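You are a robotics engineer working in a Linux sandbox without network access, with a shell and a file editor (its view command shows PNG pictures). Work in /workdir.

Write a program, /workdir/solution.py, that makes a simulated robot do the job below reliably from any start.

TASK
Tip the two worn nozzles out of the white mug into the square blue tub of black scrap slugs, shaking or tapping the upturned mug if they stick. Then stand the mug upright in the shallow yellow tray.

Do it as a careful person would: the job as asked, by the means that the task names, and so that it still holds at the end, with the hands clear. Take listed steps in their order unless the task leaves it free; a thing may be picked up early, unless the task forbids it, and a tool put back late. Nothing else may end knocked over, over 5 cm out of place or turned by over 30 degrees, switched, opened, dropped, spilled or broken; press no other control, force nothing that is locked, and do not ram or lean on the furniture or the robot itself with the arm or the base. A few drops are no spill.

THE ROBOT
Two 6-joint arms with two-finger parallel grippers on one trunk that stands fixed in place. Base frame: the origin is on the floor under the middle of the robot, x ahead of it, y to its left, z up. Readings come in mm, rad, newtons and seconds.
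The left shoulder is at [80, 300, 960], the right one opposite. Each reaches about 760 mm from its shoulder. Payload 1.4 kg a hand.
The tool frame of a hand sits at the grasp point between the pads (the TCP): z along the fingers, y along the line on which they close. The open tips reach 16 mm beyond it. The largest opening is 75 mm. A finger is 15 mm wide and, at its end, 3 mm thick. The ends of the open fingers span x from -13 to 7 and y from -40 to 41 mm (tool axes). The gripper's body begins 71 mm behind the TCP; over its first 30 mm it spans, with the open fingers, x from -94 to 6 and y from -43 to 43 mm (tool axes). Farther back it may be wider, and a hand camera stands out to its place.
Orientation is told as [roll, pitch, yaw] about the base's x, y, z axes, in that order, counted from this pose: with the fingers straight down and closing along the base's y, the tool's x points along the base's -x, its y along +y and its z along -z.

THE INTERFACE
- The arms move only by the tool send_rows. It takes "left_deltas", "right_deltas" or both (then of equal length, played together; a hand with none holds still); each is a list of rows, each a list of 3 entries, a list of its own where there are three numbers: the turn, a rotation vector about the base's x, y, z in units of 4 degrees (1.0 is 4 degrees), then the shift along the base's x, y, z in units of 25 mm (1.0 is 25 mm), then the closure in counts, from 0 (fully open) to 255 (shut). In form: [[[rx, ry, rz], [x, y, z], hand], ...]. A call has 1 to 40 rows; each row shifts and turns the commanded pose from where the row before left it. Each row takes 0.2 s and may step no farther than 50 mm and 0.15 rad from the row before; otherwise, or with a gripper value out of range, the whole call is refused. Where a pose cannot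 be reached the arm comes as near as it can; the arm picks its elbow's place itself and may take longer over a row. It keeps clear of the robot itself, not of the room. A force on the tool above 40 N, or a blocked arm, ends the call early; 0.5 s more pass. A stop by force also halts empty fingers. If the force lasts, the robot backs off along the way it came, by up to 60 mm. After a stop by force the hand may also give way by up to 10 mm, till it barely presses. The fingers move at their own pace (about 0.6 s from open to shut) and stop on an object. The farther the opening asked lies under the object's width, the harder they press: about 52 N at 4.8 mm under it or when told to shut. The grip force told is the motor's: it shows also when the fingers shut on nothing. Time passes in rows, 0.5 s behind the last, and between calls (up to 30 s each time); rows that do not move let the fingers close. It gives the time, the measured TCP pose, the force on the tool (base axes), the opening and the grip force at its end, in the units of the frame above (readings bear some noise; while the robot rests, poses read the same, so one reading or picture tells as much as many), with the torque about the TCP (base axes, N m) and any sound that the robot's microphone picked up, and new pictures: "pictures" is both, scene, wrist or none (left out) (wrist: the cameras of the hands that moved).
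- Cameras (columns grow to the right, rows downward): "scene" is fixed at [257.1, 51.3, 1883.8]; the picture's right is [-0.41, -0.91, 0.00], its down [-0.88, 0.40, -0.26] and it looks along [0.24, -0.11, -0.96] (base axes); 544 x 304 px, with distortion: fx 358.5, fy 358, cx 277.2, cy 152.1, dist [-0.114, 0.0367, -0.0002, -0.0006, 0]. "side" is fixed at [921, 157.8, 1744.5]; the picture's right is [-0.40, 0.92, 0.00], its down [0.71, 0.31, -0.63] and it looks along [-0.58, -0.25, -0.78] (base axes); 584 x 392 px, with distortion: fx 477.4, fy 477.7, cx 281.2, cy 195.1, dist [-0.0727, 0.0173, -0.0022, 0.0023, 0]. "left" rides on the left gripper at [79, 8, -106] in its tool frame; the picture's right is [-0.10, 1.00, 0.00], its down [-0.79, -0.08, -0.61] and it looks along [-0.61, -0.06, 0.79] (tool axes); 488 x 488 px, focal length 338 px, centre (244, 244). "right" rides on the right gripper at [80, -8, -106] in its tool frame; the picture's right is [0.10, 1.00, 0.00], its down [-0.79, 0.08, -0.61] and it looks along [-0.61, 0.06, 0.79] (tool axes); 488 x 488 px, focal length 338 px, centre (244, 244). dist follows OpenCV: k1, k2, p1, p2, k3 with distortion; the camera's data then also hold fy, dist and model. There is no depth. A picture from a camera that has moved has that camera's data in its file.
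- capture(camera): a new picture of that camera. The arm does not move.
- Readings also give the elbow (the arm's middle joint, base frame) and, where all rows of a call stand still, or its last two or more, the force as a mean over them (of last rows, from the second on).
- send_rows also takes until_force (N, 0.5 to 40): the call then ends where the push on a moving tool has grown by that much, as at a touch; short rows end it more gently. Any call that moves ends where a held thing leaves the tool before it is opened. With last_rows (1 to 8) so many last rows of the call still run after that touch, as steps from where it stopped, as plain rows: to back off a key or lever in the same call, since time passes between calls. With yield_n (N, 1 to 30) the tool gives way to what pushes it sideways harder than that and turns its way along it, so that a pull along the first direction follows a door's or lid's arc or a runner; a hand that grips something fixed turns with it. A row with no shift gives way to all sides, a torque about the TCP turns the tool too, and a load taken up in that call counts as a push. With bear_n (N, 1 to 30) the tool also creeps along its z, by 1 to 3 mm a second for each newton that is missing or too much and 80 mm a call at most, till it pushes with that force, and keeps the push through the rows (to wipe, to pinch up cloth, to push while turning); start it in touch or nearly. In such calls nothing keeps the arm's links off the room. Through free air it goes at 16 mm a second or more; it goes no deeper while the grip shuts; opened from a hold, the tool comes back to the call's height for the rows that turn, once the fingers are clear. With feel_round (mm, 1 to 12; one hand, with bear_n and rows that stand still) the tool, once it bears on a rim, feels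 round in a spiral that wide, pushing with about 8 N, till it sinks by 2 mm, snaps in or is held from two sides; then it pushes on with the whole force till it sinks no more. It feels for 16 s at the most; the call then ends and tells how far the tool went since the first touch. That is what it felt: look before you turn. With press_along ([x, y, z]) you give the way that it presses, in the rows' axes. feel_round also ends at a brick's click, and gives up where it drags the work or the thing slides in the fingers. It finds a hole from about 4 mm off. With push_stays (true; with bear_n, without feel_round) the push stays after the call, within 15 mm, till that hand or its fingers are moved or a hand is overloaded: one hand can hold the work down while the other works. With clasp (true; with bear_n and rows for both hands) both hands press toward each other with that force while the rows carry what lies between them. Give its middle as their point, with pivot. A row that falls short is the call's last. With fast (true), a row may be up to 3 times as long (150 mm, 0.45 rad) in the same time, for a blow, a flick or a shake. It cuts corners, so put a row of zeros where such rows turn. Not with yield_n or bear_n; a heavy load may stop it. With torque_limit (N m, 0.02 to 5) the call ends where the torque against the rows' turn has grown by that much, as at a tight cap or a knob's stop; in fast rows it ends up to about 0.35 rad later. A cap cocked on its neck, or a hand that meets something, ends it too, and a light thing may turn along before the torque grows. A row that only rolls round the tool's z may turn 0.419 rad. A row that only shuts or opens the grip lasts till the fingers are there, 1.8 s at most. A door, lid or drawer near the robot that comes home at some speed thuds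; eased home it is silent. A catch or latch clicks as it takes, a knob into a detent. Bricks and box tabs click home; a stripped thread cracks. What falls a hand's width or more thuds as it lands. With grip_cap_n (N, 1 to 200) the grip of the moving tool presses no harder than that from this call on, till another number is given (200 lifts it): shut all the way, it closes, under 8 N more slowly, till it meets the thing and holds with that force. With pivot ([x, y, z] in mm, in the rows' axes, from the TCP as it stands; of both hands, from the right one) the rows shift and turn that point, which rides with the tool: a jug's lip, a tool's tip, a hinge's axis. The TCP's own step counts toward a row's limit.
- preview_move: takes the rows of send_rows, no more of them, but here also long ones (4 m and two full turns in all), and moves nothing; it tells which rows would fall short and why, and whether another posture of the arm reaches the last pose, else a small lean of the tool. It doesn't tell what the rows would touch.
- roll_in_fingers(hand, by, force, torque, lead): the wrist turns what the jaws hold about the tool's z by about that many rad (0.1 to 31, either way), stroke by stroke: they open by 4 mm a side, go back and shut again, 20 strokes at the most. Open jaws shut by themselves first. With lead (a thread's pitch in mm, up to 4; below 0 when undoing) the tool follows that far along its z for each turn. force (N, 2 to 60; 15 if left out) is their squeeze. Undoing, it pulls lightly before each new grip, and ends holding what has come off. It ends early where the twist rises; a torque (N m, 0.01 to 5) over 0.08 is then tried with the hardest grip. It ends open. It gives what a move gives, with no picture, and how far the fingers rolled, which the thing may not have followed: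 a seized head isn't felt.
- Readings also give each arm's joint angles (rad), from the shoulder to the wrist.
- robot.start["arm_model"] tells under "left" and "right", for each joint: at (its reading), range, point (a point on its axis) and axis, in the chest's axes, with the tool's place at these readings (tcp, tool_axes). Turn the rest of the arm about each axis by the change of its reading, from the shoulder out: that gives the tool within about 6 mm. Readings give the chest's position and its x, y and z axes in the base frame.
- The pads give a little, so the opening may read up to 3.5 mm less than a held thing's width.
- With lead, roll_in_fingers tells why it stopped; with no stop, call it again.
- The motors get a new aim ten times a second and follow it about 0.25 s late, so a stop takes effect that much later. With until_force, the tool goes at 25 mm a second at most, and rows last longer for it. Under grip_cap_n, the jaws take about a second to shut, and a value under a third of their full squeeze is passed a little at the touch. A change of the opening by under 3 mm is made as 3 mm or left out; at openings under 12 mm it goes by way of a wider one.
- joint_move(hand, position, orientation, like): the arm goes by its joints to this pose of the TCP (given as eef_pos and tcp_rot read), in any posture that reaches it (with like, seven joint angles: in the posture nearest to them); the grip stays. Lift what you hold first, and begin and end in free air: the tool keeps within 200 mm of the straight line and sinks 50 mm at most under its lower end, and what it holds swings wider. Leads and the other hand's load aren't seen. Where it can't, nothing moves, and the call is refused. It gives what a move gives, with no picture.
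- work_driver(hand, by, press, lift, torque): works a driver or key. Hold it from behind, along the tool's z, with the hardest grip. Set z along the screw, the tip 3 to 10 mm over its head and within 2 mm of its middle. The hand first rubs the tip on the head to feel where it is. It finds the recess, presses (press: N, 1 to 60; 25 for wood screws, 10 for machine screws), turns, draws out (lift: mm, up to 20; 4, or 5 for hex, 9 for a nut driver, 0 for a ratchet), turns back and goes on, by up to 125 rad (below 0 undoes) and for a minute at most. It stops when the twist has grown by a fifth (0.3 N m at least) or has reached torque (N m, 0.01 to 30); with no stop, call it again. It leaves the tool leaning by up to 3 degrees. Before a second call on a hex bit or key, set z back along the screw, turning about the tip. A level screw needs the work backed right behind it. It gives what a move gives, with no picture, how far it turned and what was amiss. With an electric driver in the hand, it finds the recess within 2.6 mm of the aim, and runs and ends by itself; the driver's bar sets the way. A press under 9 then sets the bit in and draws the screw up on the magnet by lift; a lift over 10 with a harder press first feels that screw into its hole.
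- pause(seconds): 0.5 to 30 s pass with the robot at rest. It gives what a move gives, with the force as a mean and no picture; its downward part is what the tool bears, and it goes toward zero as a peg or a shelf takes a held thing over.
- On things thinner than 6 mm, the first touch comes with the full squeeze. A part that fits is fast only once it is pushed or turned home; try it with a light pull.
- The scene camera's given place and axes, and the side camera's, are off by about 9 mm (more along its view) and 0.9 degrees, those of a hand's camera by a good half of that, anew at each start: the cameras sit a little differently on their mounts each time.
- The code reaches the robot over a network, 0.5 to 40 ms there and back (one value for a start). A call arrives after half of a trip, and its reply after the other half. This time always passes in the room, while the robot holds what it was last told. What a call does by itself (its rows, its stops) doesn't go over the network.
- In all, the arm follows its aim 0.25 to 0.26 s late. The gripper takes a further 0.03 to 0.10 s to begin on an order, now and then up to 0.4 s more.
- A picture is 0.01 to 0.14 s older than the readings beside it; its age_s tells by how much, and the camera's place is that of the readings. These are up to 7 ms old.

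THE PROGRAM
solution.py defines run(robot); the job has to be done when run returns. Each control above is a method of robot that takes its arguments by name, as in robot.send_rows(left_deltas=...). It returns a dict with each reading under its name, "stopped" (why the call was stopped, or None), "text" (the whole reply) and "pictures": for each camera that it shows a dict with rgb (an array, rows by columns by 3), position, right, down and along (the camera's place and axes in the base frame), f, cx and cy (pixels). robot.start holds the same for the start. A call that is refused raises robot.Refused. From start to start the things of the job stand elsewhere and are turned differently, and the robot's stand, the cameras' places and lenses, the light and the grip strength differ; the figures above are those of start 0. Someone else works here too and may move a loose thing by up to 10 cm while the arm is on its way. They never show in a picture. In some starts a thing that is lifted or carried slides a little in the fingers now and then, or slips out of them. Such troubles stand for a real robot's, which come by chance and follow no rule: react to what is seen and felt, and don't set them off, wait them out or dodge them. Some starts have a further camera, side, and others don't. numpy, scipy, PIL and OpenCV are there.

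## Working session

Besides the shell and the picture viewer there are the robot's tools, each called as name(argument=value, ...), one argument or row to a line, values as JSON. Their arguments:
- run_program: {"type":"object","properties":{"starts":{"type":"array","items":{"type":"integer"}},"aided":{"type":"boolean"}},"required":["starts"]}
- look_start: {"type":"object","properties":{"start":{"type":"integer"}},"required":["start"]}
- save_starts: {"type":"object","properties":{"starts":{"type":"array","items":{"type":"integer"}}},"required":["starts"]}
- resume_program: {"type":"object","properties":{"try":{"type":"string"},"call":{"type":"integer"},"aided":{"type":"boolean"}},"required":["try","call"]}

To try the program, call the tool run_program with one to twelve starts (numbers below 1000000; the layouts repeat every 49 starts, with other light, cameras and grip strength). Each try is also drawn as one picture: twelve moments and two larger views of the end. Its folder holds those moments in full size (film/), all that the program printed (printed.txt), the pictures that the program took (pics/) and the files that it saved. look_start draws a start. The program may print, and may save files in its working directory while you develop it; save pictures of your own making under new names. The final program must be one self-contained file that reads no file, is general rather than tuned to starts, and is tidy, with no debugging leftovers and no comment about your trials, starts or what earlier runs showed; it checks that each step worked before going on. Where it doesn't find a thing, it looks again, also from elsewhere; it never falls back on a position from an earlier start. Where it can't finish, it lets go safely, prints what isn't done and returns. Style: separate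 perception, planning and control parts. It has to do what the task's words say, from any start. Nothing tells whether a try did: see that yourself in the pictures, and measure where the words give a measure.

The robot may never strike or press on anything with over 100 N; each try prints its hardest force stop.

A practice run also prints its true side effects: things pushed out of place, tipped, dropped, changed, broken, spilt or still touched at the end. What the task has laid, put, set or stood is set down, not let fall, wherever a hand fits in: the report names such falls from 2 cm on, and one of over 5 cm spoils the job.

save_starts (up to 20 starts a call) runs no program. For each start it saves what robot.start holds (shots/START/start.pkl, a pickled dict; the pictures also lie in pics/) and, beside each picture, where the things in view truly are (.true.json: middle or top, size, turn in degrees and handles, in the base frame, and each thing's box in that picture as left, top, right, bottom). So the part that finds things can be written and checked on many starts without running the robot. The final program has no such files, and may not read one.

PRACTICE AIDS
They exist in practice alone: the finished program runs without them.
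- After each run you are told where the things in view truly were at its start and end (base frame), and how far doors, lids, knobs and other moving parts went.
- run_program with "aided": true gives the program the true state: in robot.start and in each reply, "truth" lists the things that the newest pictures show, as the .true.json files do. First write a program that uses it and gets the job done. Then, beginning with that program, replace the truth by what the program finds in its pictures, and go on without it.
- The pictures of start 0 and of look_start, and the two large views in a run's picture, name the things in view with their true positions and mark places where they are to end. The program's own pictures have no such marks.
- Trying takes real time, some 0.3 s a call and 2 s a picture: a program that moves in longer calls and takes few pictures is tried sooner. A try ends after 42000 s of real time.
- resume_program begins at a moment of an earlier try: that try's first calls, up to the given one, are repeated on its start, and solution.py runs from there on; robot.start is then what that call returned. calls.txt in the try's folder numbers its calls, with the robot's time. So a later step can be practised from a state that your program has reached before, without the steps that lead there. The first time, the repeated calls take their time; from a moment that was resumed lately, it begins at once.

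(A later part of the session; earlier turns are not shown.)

```bash
cd /workdir/dev && cat p_head.py p_plan.py
```

```text
"""Tip two nozzles out of a mug into a scrap tub, then stand the mug in a tray.

Perception fits the outlines of the three things to the pictures.  Planning finds a
pinch on the mug's wall, a pouring path and a place in the tray.  Control plays these
on the soft arms.  The job at the end ties them together and checks every step.
Lengths are in mm and angles in rad, in the base frame unless said otherwise.
"""
import re
from dataclasses import dataclass

import cv2
import numpy as np
from scipy.ndimage import maximum_filter
from scipy.optimize import least_squares
from scipy.spatial.transform import Rotation

UP = np.array([0.0, 0.0, 1.0])
FINGERS_DOWN = np.diag([-1.0, 1.0, -1.0])


class Trouble(Exception):
    """A step did not work."""


# ---------------------------------------------------------------- geometry

def unit(v):
    return v / np.maximum(np.linalg.norm(v, axis=-1, keepdims=True), 1e-9)


def turn(rotvec):
    return cv2.Rodrigues(np.asarray(rotvec, float))[0]


def rotvec_of(matrix):
    return Rotation.from_matrix(matrix).as_rotvec()


def heading(yaw):
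    return np.stack([np.cos(yaw), np.sin(yaw), np.zeros_like(yaw)], -1)


@dataclass
class Pose:
    p: np.ndarray
    R: np.ndarray

    @staticmethod
    def level(p, yaw=0.0):
        return Pose(np.array(p, float), turn(yaw * UP))

    @property
    def yaw(self):
        return np.arctan2(self.R[1, 0], self.R[0, 0])

    @property
    def tilt(self):
        return np.arccos(np.clip(self.R[2, 2], -1, 1))

    def __matmul__(self, other):
        return Pose(self.p + self.R @ other.p, self.R @ other.R)

    def inverse(self):
        return Pose(-self.R.T @ self.p, self.R.T)

    def shifted(self, shift):
        return Pose(self.p + shift, self.R)

    def place(self, points):
        return self.p + np.asarray(points, float) @ self.R.T

    def local(self, points):
        return (np.asarray(points, float) - self.p) @ self.R



# ---------------------------------------------------------------- planning

MUG_WEIGHT = 3.4      # N, roughly; the arm's readings correct the rest
TRAY_FLOOR = 4.0      # thickness of the tray's bottom
HOVER = 42.0          # height of the tool over the mug's rim at which the fingertips are clear of it
MARGIN = 30.0         # room kept under the hand and the mug, for what the readings don't show
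SKIM = 20.0           # room kept under the upright mug, which is carried low
UPRIGHT = np.radians(10)  # a mug tilted by less stands, or comes to stand when it is let go
TOOL = Pose.level(np.zeros(3))

# Pinches on the mug's wall, firmest first: the fingers' pitch in degrees, the tool's depth under
# the rim and its place ahead of the mug's middle, so that the flat fingers sit well in the curve.
PINCHES = [(60, 31, 4), (55, 28, 6), (50, 24, 8), (45, 19, 7), (40, 13, 6), (33, 9, 6)]

# Balls (centre, radius) that cover the hand, in the tool's frame, and the mug, in its own.
HAND_BALLS = np.array([[x, y, z, 7] for x in (0, -90) for y in (-37, 37) for z in (-60, -88)]
                      + [[0, y, 10, 8] for y in (-38, 0, 38)]
                      + [[-46, 0, -115, 30], [-46, 0, -175, 30], [82, 0, -118, 24]], float)
MUG_BALLS = np.r_[np.c_[MUG.rim[::4], np.zeros(14)], np.c_[MUG.rim[::4, :2], np.zeros((14, 2))],
                  np.c_[MUG.handle[1::2], np.full(5, 8.0)]]


class Chain:
    """The kinematics of one arm; joint vectors leave out its fixed third joint."""
    MOVING = [0, 1, 3, 4, 5, 6]

    def __init__(self, start, side):
        model = start["arm_model"][side]
        chest = Pose(np.array(start["chest position"], float), np.array(start["chest axes"], float).T)
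        self.outward = 1 if side == "left" else -1
        self.zero = np.array(model["at"])[self.MOVING]
        self.points = chest.place(np.array(model["point"])[self.MOVING])
        self.axes = unit(np.array(model["axis"])[self.MOVING] @ chest.R.T)
        self.rest = chest @ Pose(np.array(model["tcp"], float),
                                 Rotation.from_matrix(np.array(model["tool_axes"]).T).as_matrix())
        self.low, self.high = np.array(model["range"])[self.MOVING].T + [[0.09], [-0.09]]
        self.low[2], self.low[4], self.high[4] = np.radians([27, 18, 162])  # off the singular postures
        self.easy = np.radians([0, 20, 90, 30, 90, 0])
        self.bend = TOOL  # how the hand truly lies against its readings

    def frames(self, q):
        """The tool's pose, and a point and the direction of each joint's axis."""
        link, points, axes = Pose(np.zeros(3), np.eye(3)), [], []
        for point, axis, angle in zip(self.points, self.axes, q - self.zero):
            points.append(link.p + link.R @ point)
            axes.append(link.R @ axis)
            spin = turn(axis * angle)
            link = link @ Pose(point - spin @ point, spin)
        return link @ self.rest @ self.bend, np.array(points), np.array(axes)

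    def tool(self, q):
        return self.frames(q)[0]

    def azimuth(self, point):
        way = point - self.points[0]
        return np.arctan2(way[1], way[0])

    def solve(self, residual, q):
        """The joints near q, within their range, that make the residual least."""
        start = np.clip(q, self.low + 1e-4, self.high - 1e-4)
        return least_squares(residual, start, bounds=(self.low, self.high), ftol=1e-4, xtol=1e-5, max_nfev=60).x

    def nearest(self, pose, q, lever=200.0, tip=TOOL):
        """The joints that bring the tool, or a `tip` fixed to it, nearest to a pose, and how far off it stays."""
        def error(joints):
            at = self.tool(joints) @ tip
            return np.r_[at.p - pose.p, lever * rotvec_of(at.R @ pose.R.T)]
        q = self.solve(error, q)
        return q, np.linalg.norm(error(q))

    def reaches(self, *poses):
        return all(self.nearest(pose, self.easy)[1] < 1 for pose in poses)

    def line(self, q, goal, lever=200.0, tip=TOOL):
        """Joints along a straight move."""
        start, path = self.tool(q) @ tip, []
        shift, spin = goal.p - start.p, rotvec_of(goal.R @ start.R.T)
        count = 1 + int(max(np.linalg.norm(shift) / 25, np.linalg.norm(spin) / 0.15))
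        for share in np.arange(1, count + 1) / count:
            q, error = self.nearest(Pose(start.p + share * shift, turn(share * spin) @ start.R), q, lever, tip)
            if error > 12:
                raise Trouble("a straight move leaves the arm's reach")
            path.append(q)
        return path


@dataclass
class Ground:
    """The bench and what stands on it, as heights for the hand and the held mug to stay above."""
    level: float
    things: dict

    def gaps(self, chain, q, held=None):
        """The free height under each ball of the hand, the wrist and the mug."""
        tool, joints, _ = chain.frames(q)
        centres = np.r_[tool.place(HAND_BALLS[:, :3]), joints[3:4]]
        radii = np.r_[HAND_BALLS[:, 3], 40]
        if held is not None:
            centres, radii = np.r_[centres, (tool @ held).place(MUG_BALLS[:, :3])], np.r_[radii, MUG_BALLS[:, 3]]
        top = np.full(len(centres), self.level)
        for shape, pose in self.things.items():
            outside = np.linalg.norm(np.maximum(np.abs(pose.local(centres)[:, :2]) - shape.half, 0), axis=1)
            top = np.maximum(top, self.level + shape.height - 1.5 * np.maximum(outside - 0.6 * radii - 20, 0))
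        return centres[:, 2] - radii - top


def route(chain, ground, start, goal, held=None):
    """Joints from start to goal, raised wherever the direct way passes too low."""
    count = 2 + int(np.abs(goal - start).max() / 0.08)
    ends = [min(MARGIN, ground.gaps(chain, q, held).min()) for q in (start, goal)]
    path = []
    for k, q in enumerate(np.linspace(start, goal, count + 1)[1:-1], 1):
        lack = min(MARGIN, ends[0] + 8 * k, ends[1] + 8 * (count - k)) - ground.gaps(chain, q, held).min()
        if lack > 0:
            q = chain.nearest(chain.tool(q).shifted(lack * UP), q, lever=60)[0]
        if ground.gaps(chain, q, held).min() < min(ends) - 12:
            raise Trouble("there is no clear way for the hand")
        path.append(q)
    return path + [goal]


def pitched(pitch, yaw):
    """The tool pointing `pitch` below a heading, with its camera underneath."""
    return turn(yaw * UP) @ turn([0, pitch - np.pi / 2, 0]) @ FINGERS_DOWN


def park_joints(chain, level, tucked=False):
    """Up and out of the cameras' way: to the side, or drawn in over the shoulder."""
    place = [170, 20 * chain.outward, 330] if tucked else [240, 150 * chain.outward, 200]
    point = np.r_[chain.points[0][:2], level] + place
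    return chain.nearest(Pose(point, pitched(0.6 if tucked else 1.1, chain.azimuth(point))), chain.easy)[0]


@dataclass
class Viewpoint:
    distance: float
    steepness: float
    swing: float = 0.0  # round the target, from the side of the arm's shoulder
    roll: float = 0.0   # of the hand
    aside: float = 0.3  # of the target from the picture's middle, away from the fingers


def look_joints(chain, ground, mount, target, viewpoint):
    """Joints that show `target` to the hand's camera."""
    back = (np.sin(viewpoint.steepness) * UP
            - np.cos(viewpoint.steepness) * heading(chain.azimuth(target) + viewpoint.swing))
    aim = np.array([0, -np.sin(viewpoint.aside), np.cos(viewpoint.aside)])

    def residual(q):
        camera = chain.tool(q) @ mount
        off = camera.p - target - viewpoint.distance * back
        return np.r_[off - 0.6 * (off @ back) * back, 1000 * (unit(camera.local(target)) - aim),
                     20 * (q[5] - viewpoint.roll), 10 * np.minimum(ground.gaps(chain, q) - 1.5 * MARGIN, 0)]
    return chain.solve(residual, np.r_[-chain.azimuth(target), chain.easy[1:5], viewpoint.roll])


def pinch(yaw, pitch, depth, ahead):
    """The tool in the mug's frame, astride the wall on its left, which stays on top while the mug pours."""
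    across = (MUG.half[0] - MUG.wall / 2 - 1.5) * heading(yaw + np.pi / 2)
    return Pose(across + ahead * heading(yaw) + (MUG.height - depth) * UP, pitched(np.radians(pitch), yaw))


def hovering(hold):
    """The tool over a pinch, in the mug's frame."""
    return Pose(np.r_[hold.p[:2], MUG.height + HOVER], hold.R)


def plan_pinch(chain, ground, mug, pouring):
    """The firmest pinch, clear of the handle, from which the rest of the job can be done."""
    straight = chain.azimuth(mug.p + [0, MUG.half[0], 0]) - mug.yaw
    for style in PINCHES:
        for yaw in straight + np.radians([0, 15, -15, 30, -30, 50, -50]):
            hold = pinch(yaw, *style)
            farther = (mug @ hold).shifted(12 * heading(mug.yaw + yaw))
            if np.cos(yaw + np.pi / 2) > np.cos(np.radians(48)) or not chain.reaches(farther, mug @ hovering(hold)):
                continue
            try:
                plan_stand(chain, ground, hold.inverse(), spare=8)
                if pouring:
                    plan_pour(chain, ground, hold.inverse())
            except Trouble:
                break
            return hold
    raise Trouble("no hold on the mug lets the arm reach both tub and tray")


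def lip_of(mug):
    """The lowest point of a tilted mug's rim, and the level direction in which it pours."""
    axis = mug.R[:, 2]
    return mug.place(MUG.height * UP) + MUG.half[0] * unit(axis * axis[2] - UP), unit(axis * [1, 1, 0])


def plan_pour(chain, ground, held):
    """Joints that tip the mug from half tilted to upturned, with its lip low over the tub."""
    tub = ground.things[TUB].p
    rim = ground.level + TUB.height

    def miss(mug):
        lip, way = lip_of(mug)
        return (lip + 25 * way - tub)[:2]

    def tipped(tilt, near, stiffness):
        """The joints for one tilt, or None if they leave the lip off the tub or anything too low."""
        care = np.interp(np.degrees(tilt), [55, 95], [0.25, 1.0])  # nothing slides out before the mug is level

        def residual(q):
            mug = chain.tool(q) @ held
            return np.r_[800 * (mug.tilt - tilt), care * miss(mug), 0.2 * (lip_of(mug)[0][2] - rim),
                         stiffness * (q - near), 4 * np.minimum(ground.gaps(chain, q, held) - MARGIN, 0)]
        q = chain.solve(residual, near)
        mug = chain.tool(q) @ held
        good = (care * np.linalg.norm(miss(mug)) < 20 and abs(mug.tilt - tilt) < 0.05
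                and lip_of(mug)[0][2] < rim + 110 and ground.gaps(chain, q, held).min() > MARGIN - 5)
        return q if good else None

    seed = np.r_[-chain.azimuth(tub) - 0.2, np.radians([55, 70, -75, 55, -112])]
    for last in range(135, 114, -5):
        path = [tipped(np.radians(last), seed, 10)]
        for tilt in range(last - 5, 54, -5):
            if path[0] is not None:
                path.insert(0, tipped(np.radians(tilt), path[0], 70))
        if path[0] is not None:
            return path
    raise Trouble("the arm cannot upturn the mug over the tub")


def room_in_tray(tray, mug):
    """How far the mug's body and the low part of its handle are from the tray's walls."""
    inside = TRAY.half - TRAY.wall
    body = inside - np.abs(tray.local(mug.p)[:2]) - MUG.half[0]
    handle = inside - np.abs(tray.local(mug.place(MUG.handle[1]))[:2]) - 9
    return min(body.min(), handle.min())


def clear_of_tray(tray, mug):
    """How far the mug's body is outside the tray."""
    return np.linalg.norm(np.maximum(np.abs(tray.local(mug.p)[:2]) - TRAY.half, 0)) - MUG.half[0]


def carried(ground, mug):
    """The upright mug over its place, just high enough to pass over the tray's rim."""
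    return Pose.level(np.r_[mug.p[:2], ground.level + TRAY.height + SKIM], mug.yaw)


def plan_stand(chain, ground, held, spare=0.0):
    """The mug's pose in the tray that leaves it most room and that the arm reaches, with `spare` mm to go."""
    tray = ground.things[TRAY]
    tool = held.inverse()
    straight = chain.azimuth(tray.p + [0, MUG.half[0], 0]) - np.arctan2(tool.R[1, 2], tool.R[0, 2])
    options = []
    for swing in np.radians([0, 12, -12, 24, -24]):
        for x in range(-36, 37, 6):
            for y in range(-15, 16, 3):
                mug = Pose.level(tray.place([x, y, TRAY_FLOOR]), straight + swing)
                room = room_in_tray(tray, mug)
                if room > 9:
                    options.append((min(room, 21) - 0.05 * np.hypot(x, y) - 5 * abs(swing), mug))
    limit = np.inf
    for _, mug in sorted(options, key=lambda option: -option[0]):
        distance = np.linalg.norm((mug.p - chain.points[0])[:2])
        if distance < limit:
            farther = carried(ground, mug).shifted(spare * heading(chain.azimuth(mug.p)))
            if chain.nearest(farther, chain.easy, lever=80, tip=held)[1] < (2.5 if spare else 7):
                return mug
            limit = distance - 1
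    raise Trouble("the arm cannot stand the mug in the tray")


def plan_carry(ground, start, place):
    """Poses of the mug, a short step apart, straight up and then straight to above a place."""
    count = 1 + int((np.linalg.norm((place.p - start.p)[:2]) + 40) / 50)
    spin = (place.yaw - start.yaw + np.pi) % (2 * np.pi) - np.pi
    return [carried(ground, Pose.level(start.p + share * (place.p - start.p), start.yaw + share * spin))
            for share in np.linspace(1, 0, count)[::-1]]
```

```bash
cd /workdir/dev && cat p_ctrl.py
```

```text
# ---------------------------------------------------------------- control

JOINT_STIFFNESS = 1000.0 * np.array([80, 80, 80, 10, 10, 10])  # N mm per rad
OPEN, ASTRIDE, SHUT = 0, 100, 255
WALL_GAP = (2.5, 16.0)  # openings at which the fingers hold the mug's wall


class Arm:
    """One arm: plays joint paths as rows and allows for the give of its soft joints."""

    def __init__(self, robot, side):
        self.robot, self.side = robot, side
        self.chain = Chain(robot.start, side)
        self.closure, self.load, self.held = OPEN, 0.0, None
        self._read(robot.start)
        self._resync()
        self.mount, self.calibrated = None, False
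        self._view(robot.start)

    @property
    def tool(self):
        return self.reading @ self.chain.bend

    @property
    def tip(self):
        """What straight moves steer: the mug while it is held, else the tool."""
        return TOOL if self.held is None else self.held

    @property
    def place(self):
        return self.tool @ self.tip

    def _view(self, reply):
        """The hand camera's picture; the first one that shows the fingertips well tells how the camera sits."""
        view = View(self.side, reply["pictures"][self.side])
        if not self.calibrated and self.held is None:
            mount = find_mount(view, self.reading, self.gap)
            self.calibrated = mount is not None
            self.mount = mount or self.reading.inverse() @ view.pose
        view.pose = self.tool @ self.mount
        return view

    def _read(self, reply):
        rotation = Rotation.from_euler("xyz", reply[f"{self.side}_tcp_rot"]).as_matrix() @ FINGERS_DOWN
        self.reading = Pose(np.array(reply[f"{self.side}_eef_pos"], float), rotation)
        self.joints = np.array(reply[f"{self.side}_joint angles"])[Chain.MOVING]
        self.gap = reply[f"{self.side}_finger_gap"]

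    def _resync(self):
        self.sent, self.aim, self.command, self.trim = self.reading, self.joints, self.joints, np.zeros(3)

    def _against_sag(self, q, load):
        """The joints to ask for so that the loaded arm comes to rest at q."""
        if self.held is None:
            return q
        tool, points, axes = self.chain.frames(q)
        torque = load * np.cross(axes, (tool @ self.held).place(0.45 * MUG.height * UP) - points)[:, 2]
        return np.clip(q + torque / JOINT_STIFFNESS, self.chain.low - 0.07, self.chain.high + 0.07)

    def _paced(self, path, speed):
        """The path resampled to one point a row, easing in and out."""
        fine = np.concatenate([np.linspace(a, b, 5)[:-1] for a, b in zip(path, path[1:])] + [path[-1:]])
        tools = [self.chain.tool(q) for q in fine]
        cost = [max(np.linalg.norm(b.p - a.p) / 40, np.linalg.norm(rotvec_of(b.R @ a.R.T)) / 0.13,
                    np.abs(step).max() / 0.2, 1e-6) for a, b, step in zip(tools, tools[1:], np.diff(fine, axis=0))]
        run = np.r_[0, np.cumsum(cost)]
        count = int(np.ceil(run[-1] / speed)) + 2
        pace = np.minimum(np.minimum(np.arange(1, count + 1), np.arange(count, 0, -1)), 3)
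        return list(np.transpose([np.interp(np.cumsum(pace) / pace.sum() * run[-1], run, q) for q in fine.T]))

    def _play(self, commands, **options):
        """Send one row for each joint vector; raise Trouble if the arm is stopped or falls well short."""
        while commands:
            poses = [self.sent] + [self.chain.tool(q) @ self.chain.bend.inverse() for q in commands[:40]]
            rows = [[(np.degrees(rotvec_of(b.R @ a.R.T)) / 4).tolist(), ((b.p - a.p) / 25).tolist(), self.closure]
                    for a, b in zip(poses, poses[1:])]
            try:
                reply = self.robot.send_rows(**{f"{self.side}_deltas": rows}, **options)
            except self.robot.Refused as refusal:
                self.aim = self.joints
                raise Trouble(f"a move was refused ({refusal})")
            self._read(reply)
            short = re.search(r"out of reach.*?row (\d+).*?short by ([\d.]+) mm and ([\d.]+) rad", reply["text"])
            if reply["stopped"] or short and (float(short[2]) > 3 or float(short[3]) > 0.1):
                self._resync()
                raise Trouble(f"the {self.side} arm did not finish a move: {reply['stopped'] or short[0]}")
            played = int(short[1]) if short else len(rows)
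            self.sent, self.command, commands = poses[played], commands[played - 1], commands[played:]

    def follow(self, path, speed=0.8, load=None, rest=1):
        """Go along a joint path, while the weight borne changes to `load`, and rest for some rows."""
        load = self.load if load is None else load
        loads = np.linspace(self.load, load, len(path) + 1)[1:]
        commands = self._paced([self.command] + [self._against_sag(q, w) for q, w in zip(path, loads)], speed)
        self.aim, self.load = path[-1], load
        self._play(commands + commands[-1:] * rest)

    def travel(self, ground, joints, speed=0.8):
        self.trim = np.zeros(3)
        self.follow(route(self.chain, ground, self.aim, joints, self.held), speed)

    def move(self, goal, speed=0.5, load=None):
        """Straight to a pose; a held mug may tilt a little where that adds to the arm's reach."""
        lever = 200 if self.held is None else 60
        self.follow(self.chain.line(self.aim, goal.shifted(self.trim), lever, self.tip), speed, load)

    def settle(self, goal, speed=0.5, tolerance=2.5):
        """Move straight to a pose and aim off until the readings agree with it."""
        self.move(goal, speed)
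        for _ in range(3):
            error = goal.p - self.place.p
            if np.linalg.norm(error) < tolerance:
                break
            self.trim = np.clip(self.trim + 0.7 * error, -20, 20)
            self.move(goal, speed)

    def rise(self, height, speed=0.5):
        """Straight up; the hand may turn where the wrist is at its limit."""
        self.trim = np.zeros(3)
        self.follow(self.chain.line(self.aim, self.tool.shifted(height * UP), lever=20), speed)

    def shake(self, stroke):
        """Jerk the hand up by `stroke` and down again, a few times."""
        low = self.command
        high = self.chain.nearest(self.chain.tool(low).shifted(stroke * UP), low, lever=100)[0]
        self._play([high, high, low, low] * 4 + [low] * 3, fast=True)

    def grip(self, closure):
        self.closure = closure
        self._play([self.command] * 4)

    def holding(self):
        return self.held is not None and WALL_GAP[0] < self.gap < WALL_GAP[1]

    def look(self):
        return self._view(self.robot.capture(camera=self.side))

    def level_by(self, seen):
        """Correct the hand's bend so that a thing it saw is upright; give the shift and turn of all that it saw."""
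        before = self.tool
        upright = turn(np.cross(seen.R[:, 2], UP))
        self.chain.bend = Pose(np.zeros(3), self.reading.R.T @ upright @ before.R)
        return self.tool @ before.inverse()
```

```bash
cd /workdir/dev && cat p_job.py
```

```text
# ---------------------------------------------------------------- the job

ATTEMPTS = 8
SHAKES = (0, 40, 75, 110)  # the stroke of the shake in one pour after the other
YAWS = np.radians(np.arange(0, 360, 5))
BENCH_LOOK = Viewpoint(450, 0.9)
MUG_LOOKS = [Viewpoint(300, 0.8), Viewpoint(340, 1.0, swing=0.5), Viewpoint(340, 1.0, swing=-0.5)]
TUB_LOOKS = [Viewpoint(340, 1.55, roll=1.9, aside=0.2), Viewpoint(400, 1.3, aside=0.25)]


class Job:
    """The steps of the job.  The left arm works and the right one lends its camera.

    The bench's map is shifted by `offset` to match the working arm's readings.
    """

    def __init__(self, robot):
        self.robot = robot
        self.arm, self.helper = Arm(robot, "left"), Arm(robot, "right")
        self.cameras = [name for name in ("scene", "side") if name in robot.start["pictures"]]
        self.start_level = min(self.arm.tool.p[2], self.helper.tool.p[2]) - 25
        self.bench, self.offset = Bench(), np.zeros(3)
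        self.origin = self.first_hold = self.warmest_scrap = None
        self.pours, self.nozzles, self.standing = 0, 0, False

    @property
    def pouring(self):
        return self.nozzles < 2 and self.pours < len(SHAKES)

    # Looking

    def fixed_views(self):
        return [View(name, self.robot.capture(camera=name)["pictures"][name]) for name in self.cameras]

    def ground(self):
        level = self.start_level if self.bench.level is None else self.bench.level + self.offset[2]
        return Ground(level, {shape: pose.shifted(self.offset) for shape, pose in self.bench.poses.items()
                              if shape is not MUG or self.arm.held is None})

    def park(self, arm, tucked=False):
        ground = self.ground()
        arm.travel(ground, park_joints(arm.chain, ground.level, tucked))

    def look_at(self, arm, target, viewpoint):
        ground = self.ground()
        arm.travel(ground, look_joints(arm.chain, ground, arm.mount, target, viewpoint))
        return arm.look()

    def survey(self):
        """Map the bench with the fixed cameras, with the arms placed otherwise or their own cameras if need be."""
        for tucked in (False, True):
            for arm in (self.arm, self.helper):
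                self.park(arm, tucked)
            for view in self.fixed_views():
                self.bench.add(view)
            if self.bench.complete():
                return
        for arm in (self.arm, self.helper):
            for across in (250, 0):
                target = np.array([WORKSPACE_CENTRE[0], across * arm.chain.outward, self.ground().level])
                self.bench.add(self.look_at(arm, target, BENCH_LOOK))
            self.park(arm)
            if self.bench.complete():
                return
        raise Trouble("no camera finds the " + " or the ".join(
            shape.name for shape in (MUG, TUB, TRAY) if shape not in self.bench.poses))

    def moved(self, shape):
        """Look whether a bin has been moved, and if so note its new place."""
        known = self.bench.poses[shape]
        self.bench.look_for(shape, self.bench.lined_up(self.fixed_views()), known.p, 130, LIKELY)
        if np.linalg.norm(self.bench.poses[shape].p - known.p) > 10:
            return True
        self.bench.poses[shape] = known
        return False

    def locate_mug(self):
        """The mug's pose for the working arm, and the tray's as seen in the same picture."""
        arm, bench = self.arm, self.bench
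        for viewpoint in MUG_LOOKS:
            things = self.ground().things
            view = self.look_at(arm, 0.7 * things[MUG].p + 0.3 * things[TRAY].p + 50 * UP, viewpoint)
            mug = search(view, MUG, things[MUG].p, 140, rise=40)
            if mug.merit < 0.8 or mug.pose.tilt > UPRIGHT:
                mug = max(mug, search_leaning(view, things[MUG].p, 140), key=lambda fit: fit.merit)
            views = bench.lined_up(self.fixed_views())
            mapped = bench.look_for(MUG, views, bench.poses[MUG].p, 140, SURE)
            bench.look_for(TRAY, views, bench.poses[TRAY].p, 130, SURE)
            if mug.merit > SURE:
                break
        else:
            raise Trouble("the mug is not found standing")
        tray = search(view, TRAY, bench.poses[TRAY].p + self.offset, 60, rise=40)
        scores = 2 * handle_scores(view, mug.pose @ Pose.level(np.zeros(3), -mug.pose.yaw), YAWS)
        level = mug if mug.pose.tilt < UPRIGHT or tray.merit < SURE else tray
        fix = arm.level_by(level.pose) if level.pose.tilt < UPRIGHT else TOOL
        mug = fix @ mug.pose @ Pose.level(np.zeros(3), -mug.pose.yaw)
        if mug.tilt < UPRIGHT and mapped:
            scores += sum(handle_scores(view, Pose.level(search(view, MUG, bench.poses[MUG].p, 15).pose.p), YAWS)
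                          for view in views)
            floor = TRAY_FLOOR if clear_of_tray(bench.poses[TRAY], bench.poses[MUG]) < -20 else 0
            self.offset = mug.p - floor * UP - bench.poses[MUG].p
        elif tray.merit > SURE:
            self.offset = (fix @ tray.pose).p - bench.poses[TRAY].p
        self.note_mug(mug)
        mug = mug @ Pose.level(np.zeros(3), YAWS[np.argmax(scores)])
        return mug, fix @ tray.pose if tray.merit > SURE else self.ground().things[TRAY]

    def note_mug(self, mug):
        self.bench.poses[MUG] = Pose.level(np.r_[(mug.p - self.offset)[:2], self.bench.level])

    def track_mug(self, mug):
        """The mug as the hand's camera sees it from close by; the map is shifted along with it."""
        fit = track(self.arm.look(), MUG, mug, 35)
        if fit.merit < SURE or np.linalg.norm(fit.pose.p - mug.p) > 22:
            raise Trouble("the mug is no longer where it was")
        seen = fit.pose
        if mug.tilt < UPRIGHT:
            seen = Pose.level((self.arm.level_by(seen) @ seen).p, mug.yaw)
        self.offset = self.offset + seen.p - mug.p
        return seen

    def look_into_tub(self):
        """Maps of the colours in the tub, from one viewpoint after the other."""
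        for viewpoint in TUB_LOOKS:
            self.moved(TUB)
            tub = self.bench.poses[TUB]
            view = self.look_at(self.helper, tub.p + 30 * UP, viewpoint)
            fingers = self.helper.tool.place(Fingers(self.helper.gap).points)
            self.park(self.helper)
            fit = search(view, TUB, tub.p, 90, rise=40)
            if fit.merit > LIKELY:
                yield warmth_in(view, fit.pose, fingers)

    def measure_hold(self):
        """Find where the mug now sits in the fingers; False if it has slid or turned so far that it may fall."""
        arm = self.arm
        if not arm.holding():
            raise Trouble("the mug is not between the fingers")
        fit = find_held(arm.look(), arm.tool, arm.held)
        if fit.merit > SURE:
            arm.held = arm.tool.inverse() @ fit.pose
        hold = arm.held.inverse()
        return (hold.p[2] < min(self.first_hold.p[2] + 17, MUG.height)
                and np.linalg.norm(rotvec_of(hold.R @ self.first_hold.R.T)) < np.radians(15))

    # Handling

    def pick_up(self, mug):
        arm = self.arm
        hold = plan_pinch(arm.chain, self.ground(), mug, self.pouring)
        arm.closure = ASTRIDE
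        near = mug @ hovering(hold).shifted(25 * UP - 25 * unit(hold.R[:, 2] * [1, 1, 0]))
        arm.travel(self.ground(), arm.chain.nearest(near, arm.chain.easy)[0])
        mug = self.track_mug(mug)
        for _ in range(3):
            arm.settle(mug @ hovering(hold))
            last, mug = mug, self.track_mug(mug)
            if np.linalg.norm(mug.p - last.p) < 5:
                break
        arm.settle(mug @ hold, speed=0.35)
        arm.grip(SHUT)
        arm.held, self.first_hold, self.origin = arm.tool.inverse() @ mug, hold, mug
        if not self.measure_hold():
            raise Trouble("the fingers have a poor hold on the mug")
        arm.follow([arm.aim], speed=0.2, load=MUG_WEIGHT)

    def carry(self, place, any_hold=False):
        """Take the mug low and upright to above a place, checking the hold after each short step."""
        for step in plan_carry(self.ground(), self.arm.place, place):
            self.arm.settle(step, tolerance=7)
            if not self.measure_hold() and not any_hold:
                raise Trouble("the mug has slid in the fingers")

    def lower(self, place):
        """Ease the mug down till its weight is off the hand; False if it meets something on the way."""
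        arm = self.arm
        arm.settle(place.shifted(14 * UP), speed=0.3, tolerance=4)
        self.measure_hold()
        if arm.place.p[2] > place.p[2] + 23:
            return False
        arm.move(place.shifted(-2 * UP), speed=0.15, load=0.0)
        return arm.place.p[2] < place.p[2] + 15

    def release(self):
        arm = self.arm
        if arm.held is not None:
            self.note_mug(arm.place)
        arm.held, arm.load = None, 0.0
        arm.grip(ASTRIDE)
        arm.rise(max(self.ground().level + MUG.height + HOVER + 35 - arm.tool.p[2], 20), speed=0.35)

    def pour(self):
        """Upturn the mug over the tub, shaking it if an earlier pour was not enough, and come back over the tray."""
        arm = self.arm
        self.carry(plan_stand(arm.chain, self.ground(), arm.held))
        self.moved(TUB)
        for _ in range(3):
            path = plan_pour(arm.chain, self.ground(), arm.held)
            arm.travel(self.ground(), path[0], speed=0.6)
            self.measure_hold()
            if not self.moved(TUB):
                break
        path = plan_pour(arm.chain, self.ground(), arm.held)
        arm.follow(path, speed=0.45, rest=4)
        if SHAKES[self.pours]:
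            arm.shake(SHAKES[self.pours])
        self.pours += 1
        arm.follow(path[::-1], speed=0.6)
        self.measure_hold()
        self.over_tray()

    def over_tray(self):
        arm, ground = self.arm, self.ground()
        above = carried(ground, plan_stand(arm.chain, ground, arm.held))
        arm.travel(ground, arm.chain.nearest(above, arm.chain.easy, 60, arm.held)[0], speed=0.6)
        self.measure_hold()

    def count(self):
        for warmth in self.look_into_tub():
            self.nozzles = max(self.nozzles, count_nozzles(warmth, self.warmest_scrap))
            if self.nozzles == 2:
                break

    def stand(self):
        arm = self.arm
        for _ in range(3):
            place = plan_stand(arm.chain, self.ground(), arm.held)
            self.carry(place, any_hold=True)
            if not self.moved(TRAY) and self.lower(place):
                return self.release()
        raise Trouble("the mug doesn't come down on the tray's floor")

    def put_back(self):
        """Set a mug that is still held down: where it is, if that is flat and near, else where it came from."""
        arm, ground = self.arm, self.ground()
        if arm.place.tilt > 3 * UPRIGHT or arm.place.p[2] > ground.level + TUB.height:
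            self.over_tray()
        self.measure_hold()
        mug, tray = arm.place, ground.things[TRAY]
        if clear_of_tray(tray, mug) > 3 and np.linalg.norm((mug.p - self.origin.p)[:2]) < 60:
            place = Pose.level(np.r_[mug.p[:2], ground.level], mug.yaw)
        elif room_in_tray(tray, mug) > 3 and mug.p[2] < ground.level + SKIM:
            place = Pose.level(np.r_[mug.p[:2], ground.level + TRAY_FLOOR], mug.yaw)
        else:
            place = self.origin if self.origin.tilt < UPRIGHT else plan_stand(arm.chain, ground, arm.held)
            self.carry(place, any_hold=True)
        self.lower(place)

    def let_go(self):
        """Get the hands free and clear after a step that failed."""
        for step in (self.put_back if self.arm.holding() else None, self.release,
                     lambda: self.park(self.helper), lambda: self.park(self.arm)):
            try:
                if step:
                    step()
            except Trouble as trouble:
                print("While letting go:", trouble)

    def attempt(self):
        """Do what is left to do; it is all done once the mug is seen standing in the tray after the pour."""
        mug, tray = self.locate_mug()
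        self.standing = mug.tilt < UPRIGHT and room_in_tray(tray, mug) > -4
        if self.standing and not self.pouring:
            return True
        self.standing = False
        self.pick_up(mug)
        while self.pouring:
            self.pour()
            self.count()
        self.stand()
        return False

    def do(self):
        for arm in (self.arm, self.helper):
            arm.rise(120)
        self.survey()
        self.warmest_scrap = next((np.percentile(warmth, 99.5) + 0.03 for warmth in self.look_into_tub()), 0.03)
        for _ in range(ATTEMPTS):
            try:
                if self.attempt():
                    break
            except Trouble as trouble:
                print("Starting afresh:", trouble)
                self.let_go()
        self.park(self.arm)

    def report(self):
        if self.nozzles < 2:
            print(f"Not done: {self.nozzles} of the 2 nozzles seen in the tub.")
        if not self.standing:
            print("Not done: the mug is not seen standing in the tray.")
        if self.nozzles == 2 and self.standing:
            print("Done: both nozzles are in the tub and the mug stands in the tray.")


def run(robot):
    job = Job(robot)
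    try:
        job.do()
    except Trouble as trouble:
        print("Giving up:", trouble)
        job.let_go()
    job.report()
```

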